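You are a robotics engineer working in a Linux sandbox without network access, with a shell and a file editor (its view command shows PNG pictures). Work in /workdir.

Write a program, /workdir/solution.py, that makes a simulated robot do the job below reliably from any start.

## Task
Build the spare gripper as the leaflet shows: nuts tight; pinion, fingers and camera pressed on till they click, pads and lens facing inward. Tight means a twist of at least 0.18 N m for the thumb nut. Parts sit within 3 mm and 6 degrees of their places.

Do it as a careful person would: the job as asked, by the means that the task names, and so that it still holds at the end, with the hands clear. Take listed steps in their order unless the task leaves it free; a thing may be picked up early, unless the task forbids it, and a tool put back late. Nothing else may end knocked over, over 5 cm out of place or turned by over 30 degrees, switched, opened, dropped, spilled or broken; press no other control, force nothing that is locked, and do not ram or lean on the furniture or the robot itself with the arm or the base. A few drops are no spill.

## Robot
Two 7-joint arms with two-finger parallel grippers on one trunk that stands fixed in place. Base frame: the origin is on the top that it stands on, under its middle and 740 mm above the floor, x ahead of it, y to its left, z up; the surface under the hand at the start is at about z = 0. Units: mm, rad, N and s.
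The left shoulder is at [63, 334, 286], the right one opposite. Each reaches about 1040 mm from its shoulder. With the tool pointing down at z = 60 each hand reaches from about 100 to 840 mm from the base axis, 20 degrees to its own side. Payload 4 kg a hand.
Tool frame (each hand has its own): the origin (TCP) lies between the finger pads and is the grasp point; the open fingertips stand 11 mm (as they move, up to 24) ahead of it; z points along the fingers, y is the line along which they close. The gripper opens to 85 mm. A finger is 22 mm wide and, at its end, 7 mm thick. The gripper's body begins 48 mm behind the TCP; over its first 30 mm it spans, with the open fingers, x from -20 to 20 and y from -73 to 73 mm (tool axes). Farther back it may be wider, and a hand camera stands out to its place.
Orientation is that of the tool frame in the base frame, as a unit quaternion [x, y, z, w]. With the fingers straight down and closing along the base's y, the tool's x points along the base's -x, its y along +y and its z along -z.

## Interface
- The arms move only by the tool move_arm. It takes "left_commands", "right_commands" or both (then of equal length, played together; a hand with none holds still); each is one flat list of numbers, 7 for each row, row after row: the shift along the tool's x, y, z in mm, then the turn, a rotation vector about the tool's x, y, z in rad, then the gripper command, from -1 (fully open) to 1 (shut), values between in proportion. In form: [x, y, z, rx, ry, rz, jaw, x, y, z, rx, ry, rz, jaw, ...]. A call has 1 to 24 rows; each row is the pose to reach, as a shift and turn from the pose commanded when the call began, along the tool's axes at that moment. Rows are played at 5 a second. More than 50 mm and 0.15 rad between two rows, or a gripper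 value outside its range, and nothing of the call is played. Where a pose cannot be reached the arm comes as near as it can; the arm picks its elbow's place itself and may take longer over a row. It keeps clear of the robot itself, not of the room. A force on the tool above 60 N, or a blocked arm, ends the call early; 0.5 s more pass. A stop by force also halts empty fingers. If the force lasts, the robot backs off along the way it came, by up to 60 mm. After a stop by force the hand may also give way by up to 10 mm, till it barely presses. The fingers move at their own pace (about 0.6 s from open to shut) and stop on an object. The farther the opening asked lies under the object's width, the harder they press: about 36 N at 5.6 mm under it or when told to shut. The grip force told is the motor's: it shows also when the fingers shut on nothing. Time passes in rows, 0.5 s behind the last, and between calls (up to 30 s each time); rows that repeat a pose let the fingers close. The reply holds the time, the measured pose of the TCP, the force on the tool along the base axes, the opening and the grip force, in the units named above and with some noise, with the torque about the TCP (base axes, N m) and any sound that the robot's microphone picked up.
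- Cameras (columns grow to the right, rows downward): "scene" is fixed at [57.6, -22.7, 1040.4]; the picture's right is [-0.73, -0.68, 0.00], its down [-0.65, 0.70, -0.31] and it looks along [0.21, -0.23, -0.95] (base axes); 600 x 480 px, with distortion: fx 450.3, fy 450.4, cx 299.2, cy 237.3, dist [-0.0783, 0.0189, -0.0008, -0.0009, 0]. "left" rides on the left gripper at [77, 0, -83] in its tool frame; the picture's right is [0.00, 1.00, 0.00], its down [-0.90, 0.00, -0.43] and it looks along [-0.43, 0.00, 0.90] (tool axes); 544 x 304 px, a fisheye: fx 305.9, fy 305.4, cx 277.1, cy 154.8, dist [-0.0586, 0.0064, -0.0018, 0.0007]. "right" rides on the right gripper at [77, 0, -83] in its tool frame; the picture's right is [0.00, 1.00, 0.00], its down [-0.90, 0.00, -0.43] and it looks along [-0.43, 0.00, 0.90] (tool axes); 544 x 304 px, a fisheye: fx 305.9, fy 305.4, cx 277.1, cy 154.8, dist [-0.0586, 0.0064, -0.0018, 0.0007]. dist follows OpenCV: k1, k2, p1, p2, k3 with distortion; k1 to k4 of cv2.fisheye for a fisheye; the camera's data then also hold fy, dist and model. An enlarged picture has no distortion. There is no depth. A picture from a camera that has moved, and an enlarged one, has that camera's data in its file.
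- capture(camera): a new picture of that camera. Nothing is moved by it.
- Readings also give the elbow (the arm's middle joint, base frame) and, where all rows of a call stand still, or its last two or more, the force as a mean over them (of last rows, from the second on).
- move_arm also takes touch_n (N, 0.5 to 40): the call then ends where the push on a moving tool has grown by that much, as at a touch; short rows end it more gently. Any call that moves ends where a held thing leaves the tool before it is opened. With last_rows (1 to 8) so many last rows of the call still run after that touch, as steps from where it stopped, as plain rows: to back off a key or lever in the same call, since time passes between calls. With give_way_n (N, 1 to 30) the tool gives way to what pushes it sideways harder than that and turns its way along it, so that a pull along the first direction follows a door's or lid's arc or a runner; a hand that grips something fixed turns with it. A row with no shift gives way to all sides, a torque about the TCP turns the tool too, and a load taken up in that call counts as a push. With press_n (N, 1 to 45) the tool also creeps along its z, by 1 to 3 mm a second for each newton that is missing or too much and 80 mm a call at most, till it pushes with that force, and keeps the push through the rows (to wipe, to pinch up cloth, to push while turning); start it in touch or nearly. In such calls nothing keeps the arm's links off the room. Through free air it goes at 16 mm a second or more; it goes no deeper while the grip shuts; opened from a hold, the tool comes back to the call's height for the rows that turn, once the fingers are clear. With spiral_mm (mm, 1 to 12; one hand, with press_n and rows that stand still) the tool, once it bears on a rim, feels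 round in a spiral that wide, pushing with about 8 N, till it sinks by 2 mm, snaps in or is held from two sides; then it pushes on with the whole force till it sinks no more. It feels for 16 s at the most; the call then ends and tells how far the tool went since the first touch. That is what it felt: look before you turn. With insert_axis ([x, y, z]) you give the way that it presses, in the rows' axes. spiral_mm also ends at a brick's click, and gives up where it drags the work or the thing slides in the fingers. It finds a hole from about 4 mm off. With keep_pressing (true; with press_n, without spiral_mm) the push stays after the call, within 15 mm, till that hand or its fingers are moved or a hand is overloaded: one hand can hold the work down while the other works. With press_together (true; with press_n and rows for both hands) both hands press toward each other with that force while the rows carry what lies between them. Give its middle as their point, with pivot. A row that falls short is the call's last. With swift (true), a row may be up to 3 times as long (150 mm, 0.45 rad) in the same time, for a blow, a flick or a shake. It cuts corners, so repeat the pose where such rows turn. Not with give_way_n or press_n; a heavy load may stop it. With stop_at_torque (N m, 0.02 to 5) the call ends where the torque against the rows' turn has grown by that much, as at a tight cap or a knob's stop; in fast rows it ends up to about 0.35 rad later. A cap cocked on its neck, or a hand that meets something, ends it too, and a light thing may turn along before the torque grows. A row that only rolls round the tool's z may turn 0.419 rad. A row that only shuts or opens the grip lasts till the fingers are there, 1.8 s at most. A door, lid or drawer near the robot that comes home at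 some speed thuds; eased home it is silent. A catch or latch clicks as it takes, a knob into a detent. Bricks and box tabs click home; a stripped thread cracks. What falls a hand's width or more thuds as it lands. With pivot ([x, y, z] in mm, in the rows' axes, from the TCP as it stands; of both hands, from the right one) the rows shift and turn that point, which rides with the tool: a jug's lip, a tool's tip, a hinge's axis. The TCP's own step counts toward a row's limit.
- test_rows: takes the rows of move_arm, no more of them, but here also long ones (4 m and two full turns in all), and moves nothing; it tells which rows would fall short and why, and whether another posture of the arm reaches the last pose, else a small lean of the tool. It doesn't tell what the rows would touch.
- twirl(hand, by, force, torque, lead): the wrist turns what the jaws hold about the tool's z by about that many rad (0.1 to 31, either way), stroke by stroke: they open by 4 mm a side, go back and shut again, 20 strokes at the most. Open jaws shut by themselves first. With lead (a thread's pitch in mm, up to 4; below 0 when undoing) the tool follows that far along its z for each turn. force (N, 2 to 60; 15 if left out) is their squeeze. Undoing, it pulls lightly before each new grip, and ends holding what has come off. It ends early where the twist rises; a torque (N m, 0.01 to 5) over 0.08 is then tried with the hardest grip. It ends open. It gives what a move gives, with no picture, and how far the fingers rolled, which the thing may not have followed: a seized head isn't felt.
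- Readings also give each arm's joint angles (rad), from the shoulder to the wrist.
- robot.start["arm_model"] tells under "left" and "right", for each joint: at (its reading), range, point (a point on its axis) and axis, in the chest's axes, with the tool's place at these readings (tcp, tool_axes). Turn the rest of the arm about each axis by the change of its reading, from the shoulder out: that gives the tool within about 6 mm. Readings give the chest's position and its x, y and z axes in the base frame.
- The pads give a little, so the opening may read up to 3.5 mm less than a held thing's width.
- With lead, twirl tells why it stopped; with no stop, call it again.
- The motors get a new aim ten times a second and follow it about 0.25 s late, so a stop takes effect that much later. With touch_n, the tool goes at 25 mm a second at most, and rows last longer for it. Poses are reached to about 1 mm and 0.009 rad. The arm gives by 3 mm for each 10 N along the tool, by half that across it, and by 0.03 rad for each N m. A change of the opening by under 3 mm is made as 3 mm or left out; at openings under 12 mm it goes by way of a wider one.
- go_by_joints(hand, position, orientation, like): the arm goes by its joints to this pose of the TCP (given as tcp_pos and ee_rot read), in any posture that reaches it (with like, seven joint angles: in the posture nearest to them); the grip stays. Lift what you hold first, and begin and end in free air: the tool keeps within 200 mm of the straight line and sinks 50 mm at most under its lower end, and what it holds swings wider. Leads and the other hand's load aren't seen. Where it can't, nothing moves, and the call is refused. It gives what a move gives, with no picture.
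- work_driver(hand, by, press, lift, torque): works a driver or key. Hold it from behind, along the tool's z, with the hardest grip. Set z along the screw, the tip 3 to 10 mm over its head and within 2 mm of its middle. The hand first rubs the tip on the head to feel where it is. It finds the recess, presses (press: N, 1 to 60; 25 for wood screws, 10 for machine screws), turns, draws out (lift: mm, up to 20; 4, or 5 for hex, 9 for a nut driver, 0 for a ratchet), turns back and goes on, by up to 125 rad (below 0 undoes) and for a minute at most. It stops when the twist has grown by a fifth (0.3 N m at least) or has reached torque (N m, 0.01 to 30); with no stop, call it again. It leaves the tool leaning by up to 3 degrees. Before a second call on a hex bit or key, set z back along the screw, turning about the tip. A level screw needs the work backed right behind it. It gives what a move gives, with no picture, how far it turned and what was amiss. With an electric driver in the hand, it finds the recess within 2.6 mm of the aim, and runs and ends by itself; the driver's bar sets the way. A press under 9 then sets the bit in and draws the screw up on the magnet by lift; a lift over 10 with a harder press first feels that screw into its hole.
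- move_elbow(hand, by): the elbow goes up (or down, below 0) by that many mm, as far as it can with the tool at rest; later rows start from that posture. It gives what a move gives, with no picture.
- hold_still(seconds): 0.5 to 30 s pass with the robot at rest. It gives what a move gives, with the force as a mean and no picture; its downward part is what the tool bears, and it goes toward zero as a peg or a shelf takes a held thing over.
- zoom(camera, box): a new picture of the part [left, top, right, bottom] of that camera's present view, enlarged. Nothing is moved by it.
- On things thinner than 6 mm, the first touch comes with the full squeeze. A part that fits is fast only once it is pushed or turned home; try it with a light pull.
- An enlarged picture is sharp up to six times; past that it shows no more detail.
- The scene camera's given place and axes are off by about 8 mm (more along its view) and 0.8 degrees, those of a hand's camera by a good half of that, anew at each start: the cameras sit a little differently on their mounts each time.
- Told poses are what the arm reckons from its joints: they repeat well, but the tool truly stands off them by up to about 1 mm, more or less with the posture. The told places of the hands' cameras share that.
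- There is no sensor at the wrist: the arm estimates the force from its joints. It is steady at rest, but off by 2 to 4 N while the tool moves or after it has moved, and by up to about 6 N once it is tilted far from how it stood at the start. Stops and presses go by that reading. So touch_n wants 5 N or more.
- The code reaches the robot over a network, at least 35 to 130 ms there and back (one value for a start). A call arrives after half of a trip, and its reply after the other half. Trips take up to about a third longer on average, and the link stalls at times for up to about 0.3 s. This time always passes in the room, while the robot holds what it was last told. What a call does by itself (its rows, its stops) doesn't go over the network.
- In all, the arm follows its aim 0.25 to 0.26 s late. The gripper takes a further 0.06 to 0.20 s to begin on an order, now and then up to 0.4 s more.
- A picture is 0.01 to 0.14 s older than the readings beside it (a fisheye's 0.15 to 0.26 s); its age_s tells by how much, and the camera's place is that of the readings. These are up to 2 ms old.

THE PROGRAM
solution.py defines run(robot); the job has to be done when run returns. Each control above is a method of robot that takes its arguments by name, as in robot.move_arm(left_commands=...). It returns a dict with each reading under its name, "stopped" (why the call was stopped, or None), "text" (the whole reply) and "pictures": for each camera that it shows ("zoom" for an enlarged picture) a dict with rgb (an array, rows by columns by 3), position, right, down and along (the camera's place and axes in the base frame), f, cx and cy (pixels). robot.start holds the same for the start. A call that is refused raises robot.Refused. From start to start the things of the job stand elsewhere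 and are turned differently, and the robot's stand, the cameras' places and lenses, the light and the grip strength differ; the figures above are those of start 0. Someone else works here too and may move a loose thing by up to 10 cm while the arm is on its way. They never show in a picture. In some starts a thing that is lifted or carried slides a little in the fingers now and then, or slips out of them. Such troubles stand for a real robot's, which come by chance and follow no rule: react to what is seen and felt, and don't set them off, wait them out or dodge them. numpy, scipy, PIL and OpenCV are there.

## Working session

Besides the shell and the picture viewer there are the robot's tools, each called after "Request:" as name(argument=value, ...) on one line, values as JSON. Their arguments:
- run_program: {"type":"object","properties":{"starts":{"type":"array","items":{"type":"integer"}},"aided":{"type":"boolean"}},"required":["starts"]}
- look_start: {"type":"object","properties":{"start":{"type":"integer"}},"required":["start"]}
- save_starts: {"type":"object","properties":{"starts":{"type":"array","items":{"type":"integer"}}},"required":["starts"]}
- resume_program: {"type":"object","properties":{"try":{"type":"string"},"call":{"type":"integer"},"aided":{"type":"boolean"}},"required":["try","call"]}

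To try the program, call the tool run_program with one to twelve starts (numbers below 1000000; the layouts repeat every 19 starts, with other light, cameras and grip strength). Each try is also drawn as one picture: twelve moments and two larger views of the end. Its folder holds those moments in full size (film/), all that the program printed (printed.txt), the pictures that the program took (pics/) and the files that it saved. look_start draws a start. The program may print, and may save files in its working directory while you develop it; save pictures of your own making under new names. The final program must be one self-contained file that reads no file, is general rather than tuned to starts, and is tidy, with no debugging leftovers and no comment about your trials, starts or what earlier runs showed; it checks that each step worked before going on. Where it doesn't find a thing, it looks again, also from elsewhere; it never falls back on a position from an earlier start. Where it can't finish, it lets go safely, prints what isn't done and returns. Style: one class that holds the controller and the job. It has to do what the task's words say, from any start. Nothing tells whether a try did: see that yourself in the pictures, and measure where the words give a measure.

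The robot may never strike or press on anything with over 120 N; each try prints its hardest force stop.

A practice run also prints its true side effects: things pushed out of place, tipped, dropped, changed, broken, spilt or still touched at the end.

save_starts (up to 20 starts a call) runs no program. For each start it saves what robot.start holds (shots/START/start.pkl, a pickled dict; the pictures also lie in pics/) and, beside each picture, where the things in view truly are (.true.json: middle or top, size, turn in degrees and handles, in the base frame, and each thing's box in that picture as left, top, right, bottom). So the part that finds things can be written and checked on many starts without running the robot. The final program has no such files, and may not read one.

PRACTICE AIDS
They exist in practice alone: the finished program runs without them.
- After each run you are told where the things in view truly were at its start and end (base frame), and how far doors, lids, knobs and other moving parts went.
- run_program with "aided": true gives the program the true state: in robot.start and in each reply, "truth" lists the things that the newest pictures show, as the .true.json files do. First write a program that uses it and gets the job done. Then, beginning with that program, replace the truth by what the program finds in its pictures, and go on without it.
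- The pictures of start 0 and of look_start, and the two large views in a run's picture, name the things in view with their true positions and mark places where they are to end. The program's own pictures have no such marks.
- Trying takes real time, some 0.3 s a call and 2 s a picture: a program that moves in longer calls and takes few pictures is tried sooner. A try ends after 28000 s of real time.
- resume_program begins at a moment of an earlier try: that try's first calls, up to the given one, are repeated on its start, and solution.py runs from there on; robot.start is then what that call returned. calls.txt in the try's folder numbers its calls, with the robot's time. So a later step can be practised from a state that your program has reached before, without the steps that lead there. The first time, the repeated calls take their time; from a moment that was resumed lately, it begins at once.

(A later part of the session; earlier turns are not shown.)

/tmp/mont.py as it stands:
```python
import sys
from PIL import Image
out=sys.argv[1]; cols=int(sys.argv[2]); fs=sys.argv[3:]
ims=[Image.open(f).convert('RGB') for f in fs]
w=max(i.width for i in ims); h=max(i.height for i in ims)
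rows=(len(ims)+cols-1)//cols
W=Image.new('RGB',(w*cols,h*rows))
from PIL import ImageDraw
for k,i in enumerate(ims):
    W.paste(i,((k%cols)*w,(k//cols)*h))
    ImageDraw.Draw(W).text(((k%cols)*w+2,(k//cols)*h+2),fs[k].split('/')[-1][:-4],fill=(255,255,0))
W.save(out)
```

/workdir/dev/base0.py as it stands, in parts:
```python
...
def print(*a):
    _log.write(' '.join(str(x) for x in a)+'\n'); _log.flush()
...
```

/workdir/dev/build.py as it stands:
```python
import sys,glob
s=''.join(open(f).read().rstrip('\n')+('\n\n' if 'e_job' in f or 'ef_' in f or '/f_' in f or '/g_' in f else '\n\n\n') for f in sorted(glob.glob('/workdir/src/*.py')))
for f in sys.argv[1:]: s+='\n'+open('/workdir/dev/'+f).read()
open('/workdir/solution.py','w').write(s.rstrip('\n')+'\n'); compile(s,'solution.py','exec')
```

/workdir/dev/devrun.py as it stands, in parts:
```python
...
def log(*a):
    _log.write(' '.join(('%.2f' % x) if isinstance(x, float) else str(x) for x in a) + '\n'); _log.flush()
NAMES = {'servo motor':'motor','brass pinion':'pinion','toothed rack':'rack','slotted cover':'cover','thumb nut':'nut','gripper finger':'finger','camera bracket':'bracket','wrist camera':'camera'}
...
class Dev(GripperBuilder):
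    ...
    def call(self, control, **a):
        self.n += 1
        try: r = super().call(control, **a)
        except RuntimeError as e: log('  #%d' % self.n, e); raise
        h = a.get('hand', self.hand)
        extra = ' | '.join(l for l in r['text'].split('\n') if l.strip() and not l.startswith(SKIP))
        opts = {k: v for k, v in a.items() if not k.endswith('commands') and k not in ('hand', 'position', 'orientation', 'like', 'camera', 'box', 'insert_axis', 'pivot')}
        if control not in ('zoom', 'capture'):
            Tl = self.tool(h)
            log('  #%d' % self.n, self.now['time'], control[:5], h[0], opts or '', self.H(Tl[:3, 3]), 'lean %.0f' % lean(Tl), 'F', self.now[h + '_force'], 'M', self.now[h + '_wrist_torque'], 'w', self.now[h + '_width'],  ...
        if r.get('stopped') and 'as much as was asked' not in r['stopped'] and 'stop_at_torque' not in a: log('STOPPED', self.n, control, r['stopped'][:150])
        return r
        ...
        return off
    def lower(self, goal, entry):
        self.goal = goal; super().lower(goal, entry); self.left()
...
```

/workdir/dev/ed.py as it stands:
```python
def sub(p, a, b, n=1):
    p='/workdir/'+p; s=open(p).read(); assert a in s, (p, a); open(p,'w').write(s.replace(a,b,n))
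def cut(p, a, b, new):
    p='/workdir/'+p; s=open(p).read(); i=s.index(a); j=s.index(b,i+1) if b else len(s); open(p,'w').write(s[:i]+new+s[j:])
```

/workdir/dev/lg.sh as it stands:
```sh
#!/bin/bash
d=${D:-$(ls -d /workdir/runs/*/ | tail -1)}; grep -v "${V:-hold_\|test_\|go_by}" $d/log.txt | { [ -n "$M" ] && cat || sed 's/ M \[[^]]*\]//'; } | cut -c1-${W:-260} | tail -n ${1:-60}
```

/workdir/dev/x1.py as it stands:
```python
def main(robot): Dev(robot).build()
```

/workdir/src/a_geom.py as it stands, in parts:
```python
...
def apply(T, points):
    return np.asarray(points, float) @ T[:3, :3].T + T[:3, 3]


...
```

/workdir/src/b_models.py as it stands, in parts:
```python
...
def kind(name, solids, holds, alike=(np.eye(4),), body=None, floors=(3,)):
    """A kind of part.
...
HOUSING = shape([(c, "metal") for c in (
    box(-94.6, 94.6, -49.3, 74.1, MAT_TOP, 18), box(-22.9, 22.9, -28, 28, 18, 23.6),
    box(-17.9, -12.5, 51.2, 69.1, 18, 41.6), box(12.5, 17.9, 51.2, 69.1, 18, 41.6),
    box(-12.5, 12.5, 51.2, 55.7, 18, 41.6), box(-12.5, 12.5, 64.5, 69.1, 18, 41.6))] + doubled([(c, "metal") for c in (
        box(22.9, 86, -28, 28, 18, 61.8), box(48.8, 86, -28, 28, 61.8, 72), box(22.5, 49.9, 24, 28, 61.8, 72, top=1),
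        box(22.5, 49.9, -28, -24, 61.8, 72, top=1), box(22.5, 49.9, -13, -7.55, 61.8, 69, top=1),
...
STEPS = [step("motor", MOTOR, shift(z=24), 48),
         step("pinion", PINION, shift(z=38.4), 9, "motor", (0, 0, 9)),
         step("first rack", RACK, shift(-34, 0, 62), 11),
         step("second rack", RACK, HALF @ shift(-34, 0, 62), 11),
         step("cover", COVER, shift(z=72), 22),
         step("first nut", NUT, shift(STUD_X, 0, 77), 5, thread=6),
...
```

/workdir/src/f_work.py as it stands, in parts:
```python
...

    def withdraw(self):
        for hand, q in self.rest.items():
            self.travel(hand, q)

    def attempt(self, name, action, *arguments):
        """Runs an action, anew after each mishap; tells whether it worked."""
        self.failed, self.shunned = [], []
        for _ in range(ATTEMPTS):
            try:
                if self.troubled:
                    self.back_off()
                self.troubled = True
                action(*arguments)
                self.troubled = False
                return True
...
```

Request:
resume_program(try="020_start0", call=746, aided=true)

```text
start 0: the program ran to its end; ended at 1341 s after 79 calls; force stops 0; side effects: none; picture: runs/021_start0/film.png
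truly, at the start (base frame, mm): servo motor middle [138.0, -155.0, 26.0], turned -90.0 degrees; toothed rack middle [440.0, -404.0, 16.0], turned -98.0 degrees; toothed rack middle [387.0, -90.0, 20.0], turned 56.0 degrees; slotted cover middle [337.0, -360.0, 21.0], turned -90.0 degrees; camera bracket middle [257.0, -410.0, 47.0], turned -90.0 degrees; thumb nut middle [101.0, 81.0, 8.0], turned -44.0 degrees; gripper finger middle [191.0, -482.0, 13.0], turned -150.0 degrees; thumb nut middle [69.0, -137.0, 8.0], turned -160.0 degrees; gripper finger middle [265.0, -324.0, 16.0], turned 143.0 degrees; brass pinion middle [378.0, 61.0, 9.0], turned 134.0 degrees; wrist camera middle [424.0, -261.0, 15.0], turned -161.0 degrees; gripper leaflet middle [586.0, -92.0, 133.0], turned -97.0 degrees; small peg board middle [262.0, 191.0, 79.0], turned 180.0 degrees; gripper housing middle [249.0, -170.0, 47.0], turned -90.0 degrees
truly, at the end (base frame, mm): servo motor middle [237.0, -170.0, 47.0], turned -90.0 degrees; toothed rack middle [245.0, -171.0, 78.0], turned 90.0 degrees; toothed rack middle [229.0, -168.0, 78.0], turned -90.0 degrees; slotted cover middle [237.0, -170.0, 75.0], turned -90.0 degrees; camera bracket middle [297.0, -170.0, 59.0], turned -90.0 degrees; thumb nut middle [236.0, -96.0, 85.0], turned -47.0 degrees; gripper finger middle [237.0, -134.0, 112.0], turned -90.0 degrees; thumb nut middle [237.0, -244.0, 85.0], turned 179.0 degrees; gripper finger middle [236.0, -205.0, 112.0], turned 90.0 degrees; brass pinion middle [237.0, -170.0, 67.0], turned 65.0 degrees; wrist camera middle [294.0, -170.0, 101.0], turned -90.0 degrees; stand foot middle [246.0, 450.0, 21.0], turned -90.0 degrees; small peg board middle [262.0, 191.0, 79.0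], turned 180.0 degrees; hexagon plug middle [301.0, 298.0, 18.0], turned -90.0 degrees; hexagon plug middle [301.0, 238.0, 18.0], turned -90.0 degrees; hexagon plug middle [211.0, 298.0, 18.0], turned -90.0 degrees
```

```bash
cd /workdir; cat runs/021_start0/printed.txt; W=200 bash dev/lg.sh 110
```

```text
===== bracket 1210.00
ident 126 [240.  19.  64.] ['bracket'] bracket 0.92/140 bracket 0.92/140 bracket 0.77/69 TRUE [ 0.1 -0.4  0. ] tilt 0 cpu 1.11
fit 127 bracket share 0.92 len 336 change [-0.14 -0.26  0.57  0.18  0.11 -0.01]
LOCATED bracket [239.84  19.54  46.74] tilt 0 TRUE [ 0.1 -0.4  0.1] tilt 0
plan 1.32 right leans 7.45 7.53 w 24 to [-0.  60.1 22. ] cpu 0.18
  #761 1234.80 move_ r  [240.07  19.98 128.01] lean 7 F [-1.5, 0.2, 1.3] w 36.00 g 0.10  
fit 128 bracket share 0.95 len 137 change [-0.17  0.33  0.02 -0.03  0.08  0.06]
  #763 1235.70 move_ r  [239.47  19.99 108.31] lean 8 F [-0.8, 2.3, 2.4] w 36.00 g 0.00  
  #764 1237.80 move_ r {'touch_n': 10} [240.48  20.2   73.21] lean 7 F [0.2, -0.8, 1.5] w 36.00 g 0.00  
  #765 1238.80 move_ r  [240.48  20.1   73.11] lean 7 F [0.3, -0.7, 1.6] w 24.00 g 35.90  
  #766 1240.00 move_ r {'touch_n': 18} [240.18  19.9   85.11] lean 7 F [-1.9, 0.5, 0.4] w 24.00 g 36.10  
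  #767 1241.30 move_ r  [240.37  20.88 128.31] lean 7 F [0.2, 0.3, 1.0] w 24.00 g 35.70  
load 129 share 0.75 [ 0.06 -0.02 -0.02] [-0.02 -1.15  0.02]
load 130 share 0.74 [ 0.01  0.02 -0.05] [0.04 0.03 0.04]
fit 131 housing share 0.76 len 1123 change [-0.97 -0.67  0.04  0.    0.02  0.11]
  #774 1247.20 move_ r  [  0.51  60.36 109.99] lean 6 F [0.1, 1.2, 1.6] w 24.00 g 35.80  
  #775 1249.20 move_ r {'touch_n': 6} [ 0.2  60.27 84.89] lean 6 F [-2.0, 1.2, 5.2] w 24.00 g 35.70  
left [ 0.2  -0.51 -1.03]
  #776 1250.70 move_ r  [ 0.2  60.17 84.89] lean 6 F [-1.6, 1.8, 1.4] w 31.70 g 0.10  
  #777 1252.10 move_ r  [  0.83  62.04 161.19] lean 7 F [-1.3, -0.2, 0.3] w 31.70 g 0.00  
  #778 1253.50 move_ r  [  0.83  61.74 160.79] lean 8 F [-1.6, 0.0, 0.2] w 85.10 g 0.10  
fit 132 housing share 0.78 len 1948 change [-0.77 -0.25 -0.44  0.    0.03  0.05]
CHECK 133 bracket [-0.45  0.27 -0.09] tilt 0.1 share 0.89 clicked False TRUE [ 0.2 -1.1 -0.1] tilt 0
SAVED bracket call 784
===== camera 1266.40
ident 134 [ 83. 185.  15.] ['camera'] camera 0.92/186 camera 0.77/115 TRUE [-0.5 -0.7 -0. ] tilt 0 cpu 1.13
fit 135 camera share 0.92 len 438 change [-0.28  0.63  0.39 -0.68 -0.49  0.03]
LOCATED camera [ 91.21 187.94  15.35] tilt 0 TRUE [-0.5 -0.7 -0. ] tilt 0
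plan 0.90 right leans 0.18 0.02 w 38 to [-0.45 60.37 87.  ] cpu 0.26
  #793 1286.60 move_ r  [ 94.28 187.86 105.2 ] lean 0 F [0.2, 1.1, 0.2] w 49.90 g 0.10  
fit 136 camera share 0.94 len 193 change [ 0.27 -0.5   0.07 -0.12 -0.04  0.05]
  #795 1288.40 move_ r  [ 92.77 188.48  65.1 ] lean 0 F [-0.5, 1.0, 1.2] w 49.90 g 0.00  
  #796 1290.40 move_ r {'touch_n': 10} [ 93.27 188.59  30.4 ] lean 0 F [0.7, 0.1, -0.5] w 49.90 g 0.10  
  #797 1291.60 move_ r  [ 93.27 188.69  30.3 ] lean 0 F [0.8, -0.5, 0.5] w 38.10 g 35.90  
  #798 1292.70 move_ r {'touch_n': 18} [ 93.17 188.49  42.5 ] lean 0 F [0.0, 1.0, 0.3] w 38.10 g 35.60  
  #799 1294.60 move_ r  [ 92.68 188.97 105.6 ] lean 0 F [0.1, 1.6, -1.1] w 38.10 g 35.80  
load 137 share 0.80 [-0.05  0.17  0.05] [0.25 0.82 0.02]
load 138 share 0.88 [0.   0.02 0.05] [ 0.21 -0.   -0.05]
fit 139 housing share 0.75 len 1099 change [-0.8  -0.64  0.13 -0.    0.02  0.04]
fit 140 bracket share 0.97 len 124 change [ 0.63  0.1   0.   -0.39  0.08 -0.06]
  #807 1300.50 move_ r  [  0.19  62.11 131.11] lean 1 F [-0.5, 1.8, 0.6] w 38.10 g 35.70  
  #808 1302.30 move_ r {'touch_n': 6} [ -0.01  62.52 117.31] lean 1 F [-1.3, -0.1, 2.2] w 38.10 g 35.50  stopped in row 5 (right hand): TOUCH
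left [-0.02  1.11  0.3 ]
  #809 1303.20 move_ r  [ -0.01  62.42 117.21] lean 1 F [-1.1, -0.1, 1.1] w 46.70 g 0.10  
  #810 1304.40 move_ r  [  0.11  59.89 171.2 ] lean 0 F [-1.2, 0.0, -0.1] w 46.70 g 0.00  
  #813 1307.10 move_ r  [  0.02  62.78 199.61] lean 0 F [-0.5, 0.7, 0.5] w 0.00 g 26.30  
  #814 1308.40 move_ r  [  0.4   62.7  148.61] lean 0 F [-0.7, 1.3, 1.1] w 0.00 g 25.90  
  #815 1309.90 move_ r {'touch_n': 6} [  0.2   63.21 141.01] lean 0 F [-0.1, 1.3, 2.8] w 0.00 g 26.00  stopped in row 3 (right hand): TOUCH
left [-0.11  0.99  1.62]
  #816 1311.60 move_ r {'press_n': 22} [ -0.2   63.91 139.51] lean 0 F [-2.4, -0.9, 21.3] w 0.00 g 25.50  heard: snap
left [-0.51  1.69  0.12]
  #817 1312.80 move_ r  [  0.92  60.68 190.8 ] lean 0 F [0.1, 2.3, 0.0] w 0.00 g 25.70  
  #818 1314.40 move_ r  [  0.82  60.88 190.7 ] lean 0 F [0.3, 2.2, 0.2] w 85.10 g 0.00  
  #819 1315.10 move_ r  [  0.82  60.88 190.7 ] lean 0 F [0.3, 2.2, 0.2] w 85.10 g 0.00  
fit 141 housing share 0.76 len 1708 change [-0.77  0.16 -0.37  0.07  0.03  0.04]
CHECK 142 camera [-0.5  -1.4  -0.41] tilt 0.4 share 0.91 clicked True TRUE [ 0.2 -0.8 -0.4] tilt 0
SAVED camera call 825
===== clearing the hands 1328.30
SAVED clearing_the_hands call 829
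real 84.20 6.48
```

View /workdir/runs/021_start0/film.png

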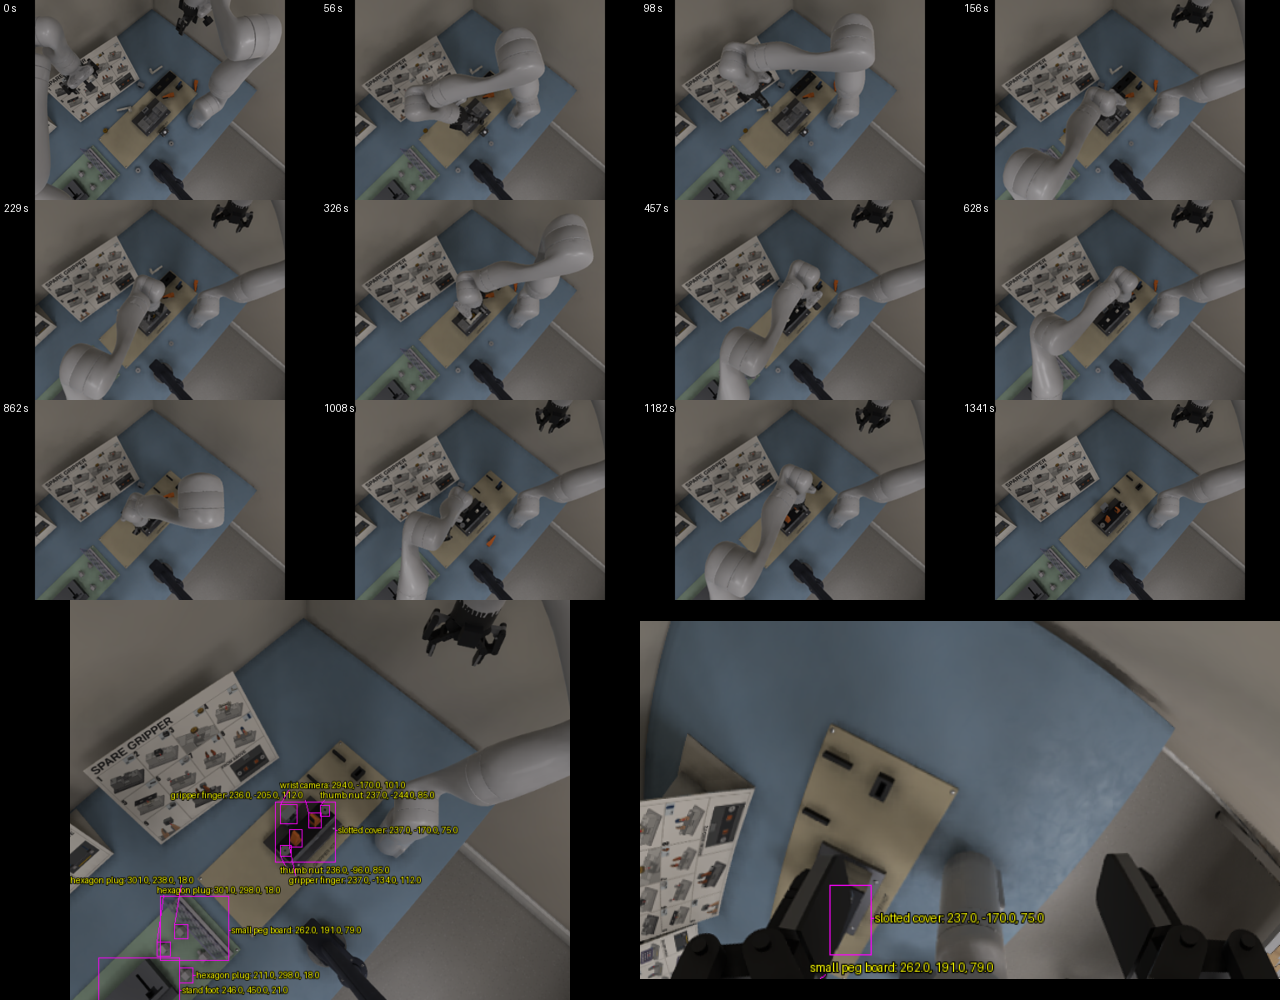

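```bash
cd /workdir; ls runs/021_start0/ | head -50; ls pics | head -30; cat dev/mont.py
```

```text
bracket.pkl
calls.txt
camera.pkl
clearing_the_hands.pkl
f126_0_ident.jpg
f126_0_ident.v
f126_1_ident.jpg
f126_1_ident.v
f127_0_bracket.jpg
f127_0_bracket.v
f127_1_bracket.jpg
f127_1_bracket.v
f128_0_bracket.jpg
f128_0_bracket.v
f129_load_bracket.jpg
f129_load_bracket.v
f130_load_bracket.jpg
f130_load_bracket.v
f131_0_housing.jpg
f131_0_housing.v
f132_0_housing.jpg
f132_0_housing.v
f132_1_housing.jpg
f132_1_housing.v
f133_0_check.jpg
f133_0_check.v
f133_1_check.jpg
f133_1_check.v
f134_0_ident.jpg
f134_0_ident.v
f134_1_ident.jpg
f134_1_ident.v
f135_0_camera.jpg
f135_0_camera.v
f135_1_camera.jpg
f135_1_camera.v
f136_0_camera.jpg
f136_0_camera.v
f137_load_camera.jpg
f137_load_camera.v
f138_load_camera.jpg
f138_load_camera.v
f139_0_housing.jpg
f139_0_housing.v
f140_0_bracket.jpg
f140_0_bracket.v
f141_0_housing.jpg
f141_0_housing.v
f141_1_housing.jpg
f141_1_housing.v
import sys, numpy as np
from PIL import Image, ImageDraw
a=sys.argv[1:]; rot=0; gam=1; sc=1
while a[0].startswith('-'):
    if a[0]=='-r': rot=180; a=a[1:]
    elif a[0]=='-g': gam=float(a[1]); a=a[2:]
    elif a[0]=='-s': sc=float(a[1]); a=a[2:]
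out=a[0]; cols=int(a[1]); fs=a[2:]
ims=[Image.open(f).convert('RGB').rotate(rot) for f in fs]
if gam!=1: ims=[Image.fromarray((255*(np.asarray(i)/255.)**gam).astype('uint8')) for i in ims]
if sc!=1: ims=[i.resize((int(i.width*sc),int(i.height*sc)),Image.LANCZOS) for i in ims]
w=max(i.width for i in ims); h=max(i.height for i in ims)
rows=(len(ims)+cols-1)//cols
W=Image.new('RGB',(w*cols,h*rows))
for k,i in enumerate(ims):
    W.paste(i,((k%cols)*w,(k//cols)*h))
    ImageDraw.Draw(W).text(((k%cols)*w+2,(k//cols)*h+2),fs[k].split('/')[-1][:-4],fill=(255,255,0))
W.save(out)
```

```bash
cd /workdir; python dev/mont.py /tmp/m.png 2 runs/021_start0/f142_*_check.jpg; ls runs/ | head -30; ls runs/001*/ runs/002*/pics 2>/dev/null | head -60; ls /tmp/*leaf* /tmp/*.png 2>/dev/null | head -40
```

```text
002_start3
003_start1
004_start1
005_start1
006_start14
006_start16
006_start4
006_start8
007_start16
008_start1
009_start1
010_start1
011_start1
012_start1
013_start1
014_start1
015_start1
016_start1
017_start0
017_start1
017_start16
017_start3
018_start19
018_start20
018_start21
018_start22
018_start23
018_start24
018_start27
018_start28
runs/002_start3/pics:
000_left.json
000_left.png
000_right.json
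000_right.png
000_scene.json
000_scene.png
001_zoom.json
001_zoom.png
002_zoom.json
002_zoom.png
003_zoom.json
003_zoom.png
004_zoom.json
004_zoom.png
005_zoom.json
005_zoom.png
/tmp/a.png
/tmp/b.png
/tmp/m.png
/tmp/sc0.png
/tmp/sc12.png
/tmp/sc18.png
/tmp/sc6.png
```

View /tmp/m.png

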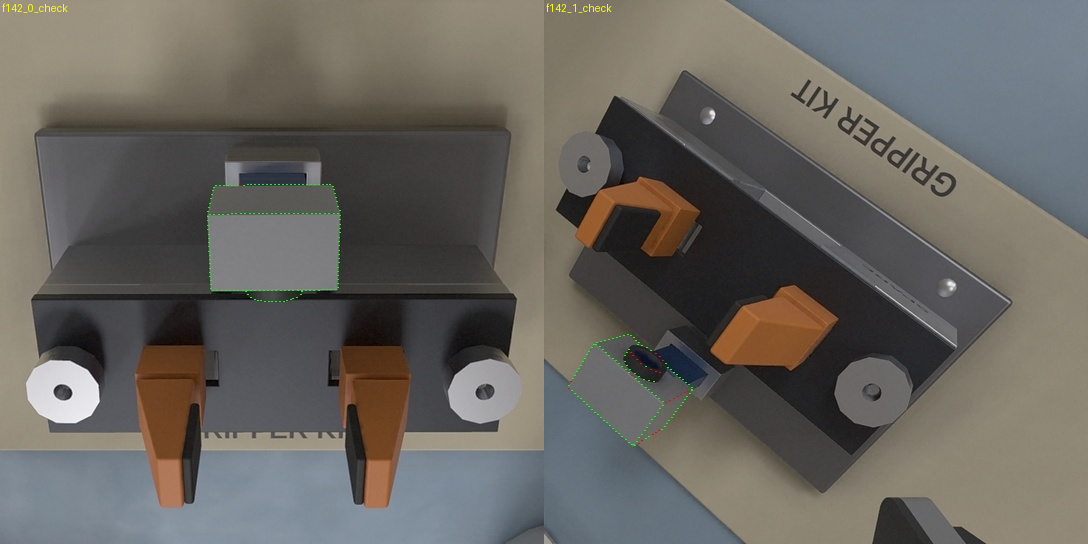

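```bash
cd /workdir; ls runs/003_start1/pics | grep png | head -40; python dev/mont.py -g 0.7 -s 0.45 /tmp/m.png 5 runs/003_start1/pics/*zoom.png
```

```text
000_left.png
000_right.png
000_scene.png
005_right.png
006_zoom.png
007_zoom.png
008_zoom.png
009_zoom.png
010_zoom.png
```

View /tmp/m.png

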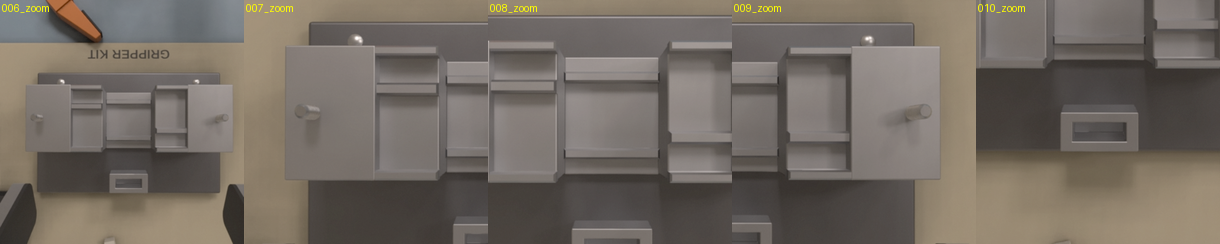

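```bash
cd /workdir; ls runs/002_start3/pics | grep png | tr '\n' ' '; python dev/mont.py -g 0.7 -s 0.4 /tmp/m.png 6 runs/002_start3/pics/*zoom.png
```

```text
000_left.png 000_right.png 000_scene.png 001_zoom.png 002_zoom.png 003_zoom.png 004_zoom.png 005_zoom.png 
```

View /tmp/m.png

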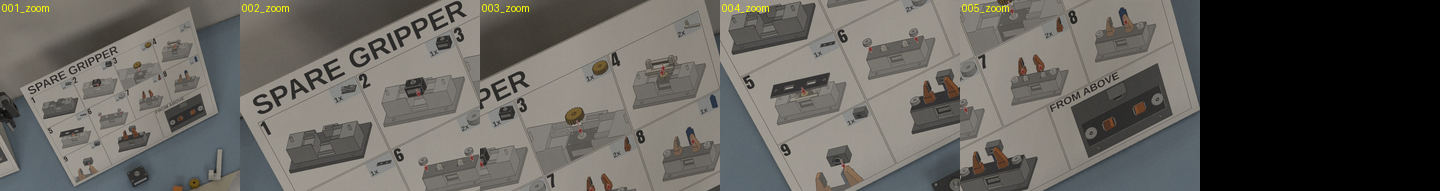

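```bash
cd /workdir; python dev/mont.py -g 0.7 /tmp/m.png 2 runs/002_start3/pics/00[2-5]_zoom.png
```

```text
(no output)
```

View /tmp/m.png

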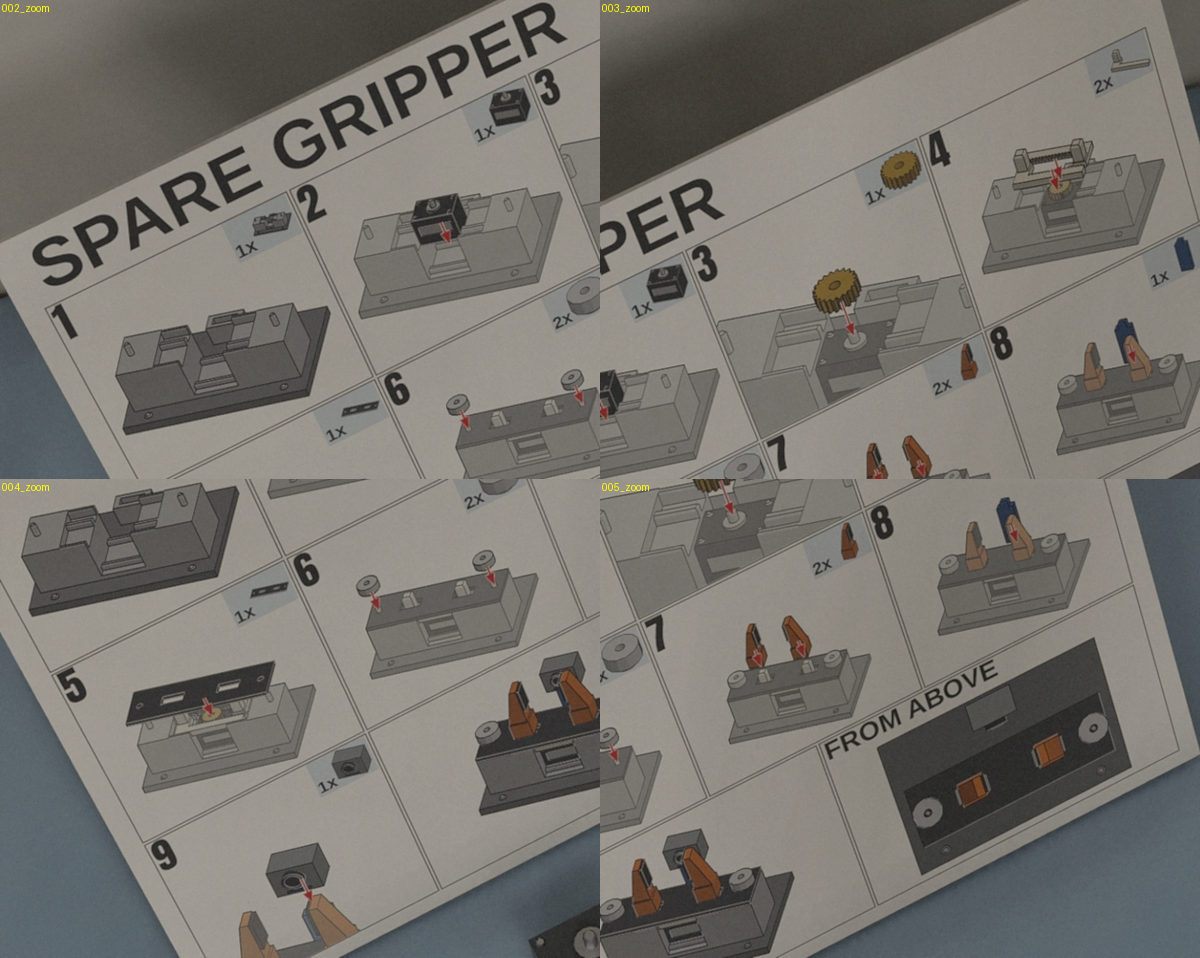

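```bash
cd /workdir; python - <<'EOF'
import json,glob
f=sorted(glob.glob('shots/*/pics/*scene*.true.json'))[0]; d=json.load(open(f)); print(f); 
for t in (d if isinstance(d,list) else d.get('things',d))[:30]:
    if 'housing' in t['name'] or 'finger' in t['name']: print(t)
EOF
grep -n "stop_at_torque" runs/020_start0/log.txt | sed -n '30,48p' | cut -c1-230
```

```text
shots/0/pics/000_scene.true.json
{'name': 'gripper finger', 'centre': [191.0, -482.0, 13.0], 'size': [23.0, 22.0, 68.0], 'yaw': -150.0, 'tilt': 86, 'foot_top_z': [0.0, 27.0], 'box': [380, 192, 391, 220]}
{'name': 'gripper finger', 'centre': [265.0, -324.0, 16.0], 'size': [23.0, 22.0, 68.0], 'yaw': 143.0, 'tilt': 92, 'foot_top_z': [4.0, 29.0], 'box': [305, 222, 335, 237]}
{'name': 'gripper housing', 'centre': [249.0, -170.0, 47.0], 'size': [190.0, 125.0, 81.0], 'yaw': -90.0, 'tilt': 0, 'foot_top_z': [6.0, 87.0], 'box': [232, 235, 327, 328]}
373:  #346 553.30 move_ l {'stop_at_torque': 0.35} [ 74.56  -0.34 102.61] lean 0 F [-2.8, -0.5, 0.9] M [0.0, 0.31, 0.07] w 25.90 g 35.70  
402:  #372 595.50 move_ l {'stop_at_torque': 0.35} [ 74.12  -0.46 104.08] lean 0 F [-2.1, 0.3, -0.2] M [-0.07, 0.05, 0.01] w 25.30 g 36.30  
403:  #373 596.30 move_ l {'stop_at_torque': 0.35} [ 74.12  -0.46 104.08] lean 0 F [-2.4, 0.2, 1.1] M [-0.06, 0.07, 0.32] w 25.30 g 35.70  
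404:  #374 597.20 move_ l {'stop_at_torque': 0.35} [ 74.22  -0.46 103.98] lean 0 F [-2.1, -0.1, 0.9] M [-0.22, 0.23, 0.1] w 25.30 g 35.90  
408:  #378 604.50 move_ l {'stop_at_torque': 0.35} [ 74.52  -0.16 104.48] lean 0 F [-1.4, -1.0, 1.5] M [0.13, -0.07, 0.17] w 25.60 g 35.80  
409:  #379 605.30 move_ l {'stop_at_torque': 0.35} [ 74.52  -0.26 104.38] lean 0 F [-1.8, -1.9, 1.8] M [-0.03, 0.02, 0.07] w 25.60 g 36.20  
410:  #380 606.10 move_ l {'stop_at_torque': 0.35} [ 74.52  -0.26 104.38] lean 0 F [-1.7, -0.4, 2.4] M [-0.15, 0.11, 0.15] w 25.60 g 36.30  
414:  #384 614.00 move_ l {'stop_at_torque': 0.35} [ 73.92  -0.46 103.78] lean 0 F [-2.3, 0.7, -0.6] M [0.01, 0.28, 0.47] w 25.30 g 36.00  
415:  #385 614.80 move_ l {'stop_at_torque': 0.35} [ 74.22  -0.26 103.78] lean 0 F [-2.0, -1.1, -0.3] M [-0.06, 0.21, 0.62] w 25.30 g 35.60  
416:  #386 615.60 move_ l {'stop_at_torque': 0.35} [ 74.72  -0.16 103.78] lean 0 F [-3.8, -0.9, -0.7] M [-0.16, -0.01, 0.41] w 25.60 g 35.50  
420:  #390 622.00 move_ l {'stop_at_torque': 0.35} [ 73.03   0.35 103.48] lean 0 F [0.9, 0.9, -0.5] M [0.14, 0.08, 0.1] w 25.30 g 36.20  stopped in row 2 (left hand): the torque grew by the amount asked; the commanded pose is now 
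424:  #394 625.90 move_ l {'stop_at_torque': 0.35} [ 75.02  -0.36 104.78] lean 0 F [0.2, 1.2, 0.0] M [0.04, 0.18, 0.03] w 25.60 g 35.60  stopped in row 2 (left hand): the torque grew by the amount asked; the commanded pose is now 
482:  #446 717.90 move_ r {'stop_at_torque': 0.35} [-73.41   0.76 104.43] lean 0 F [2.2, -0.8, 3.1] M [-0.22, 0.07, -0.04] w 25.60 g 35.50  
483:  #447 718.60 move_ r {'stop_at_torque': 0.35} [-73.31   0.66 104.43] lean 0 F [2.8, -1.0, 3.8] M [-0.24, 0.1, -0.08] w 25.60 g 35.50  
484:  #448 719.40 move_ r {'stop_at_torque': 0.35} [-73.31   0.56 104.43] lean 0 F [0.6, -2.1, 2.0] M [-0.02, -0.05, 0.04] w 25.60 g 35.80  
488:  #452 727.10 move_ r {'stop_at_torque': 0.35} [-73.81  -0.04 103.63] lean 0 F [0.6, 0.4, 1.2] M [-0.24, -0.12, -0.08] w 24.80 g 35.80  
489:  #453 727.80 move_ r {'stop_at_torque': 0.35} [-73.81  -0.04 103.63] lean 0 F [-0.3, 1.2, 1.2] M [-0.22, -0.05, -0.04] w 24.80 g 35.70  
490:  #454 728.60 move_ r {'stop_at_torque': 0.35} [-73.71   0.06 103.23] lean 0 F [-0.9, -0.1, 0.9] M [0.05, -0.04, -0.1] w 24.80 g 36.10  
494:  #458 737.20 move_ r {'stop_at_torque': 0.35} [-73.91  -0.04 103.73] lean 0 F [0.9, -0.4, 2.1] M [0.07, 0.14, -0.02] w 25.60 g 35.90  
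```

```bash
cd /workdir; python - <<'EOF'
exec(open('/workdir/dev/ed.py').read())
sub('dev/devrun.py', '''        h = a.get('hand', self.hand)
''', '''        h = a.get('hand', self.hand)
        if r.get('truth') and self.housing:
            for t in r['truth']:
                if t['name'] == 'gripper housing': self.true_housing = t
''')
sub('dev/devrun.py', '''    def lower(self, goal, entry):''', '''    def withdraw(self):
        if self.now.get('truth') and self.housing and not getattr(self, 'told', 0):
            self.told = 1; nominal = {}; out = []
            th = getattr(self, 'true_housing', None); Hs = self.site.copy()
            if th: Hs[:2, 3] = (np.array(th['centre']) - Hs[:3, :3] @ HOUSING.middle)[:2]
            for st in STEPS:
                nominal[st.name] = (nominal[st.on] if st.on else Hs) @ st.seat
                c = apply(nominal[st.name], st.kind.form.middle)
                ts = [t for t in self.now['truth'] if NAMES.get(t['name']) == st.kind.name]
                if ts:
                    t = min(ts, key=lambda t: np.linalg.norm(t['centre'] - c)); out.append('%s %s/%s' % (st.name.replace('first ', '1').replace('second ', '2'), ((t['centre'] - c) @ Hs[:3, :3]).round(1), t['tilt']))
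            log('FINAL', *out)
        super().withdraw()
    def lower(self, goal, entry):''')
EOF
python dev/build.py devrun.py x1.py
```

```text
(no output)
```

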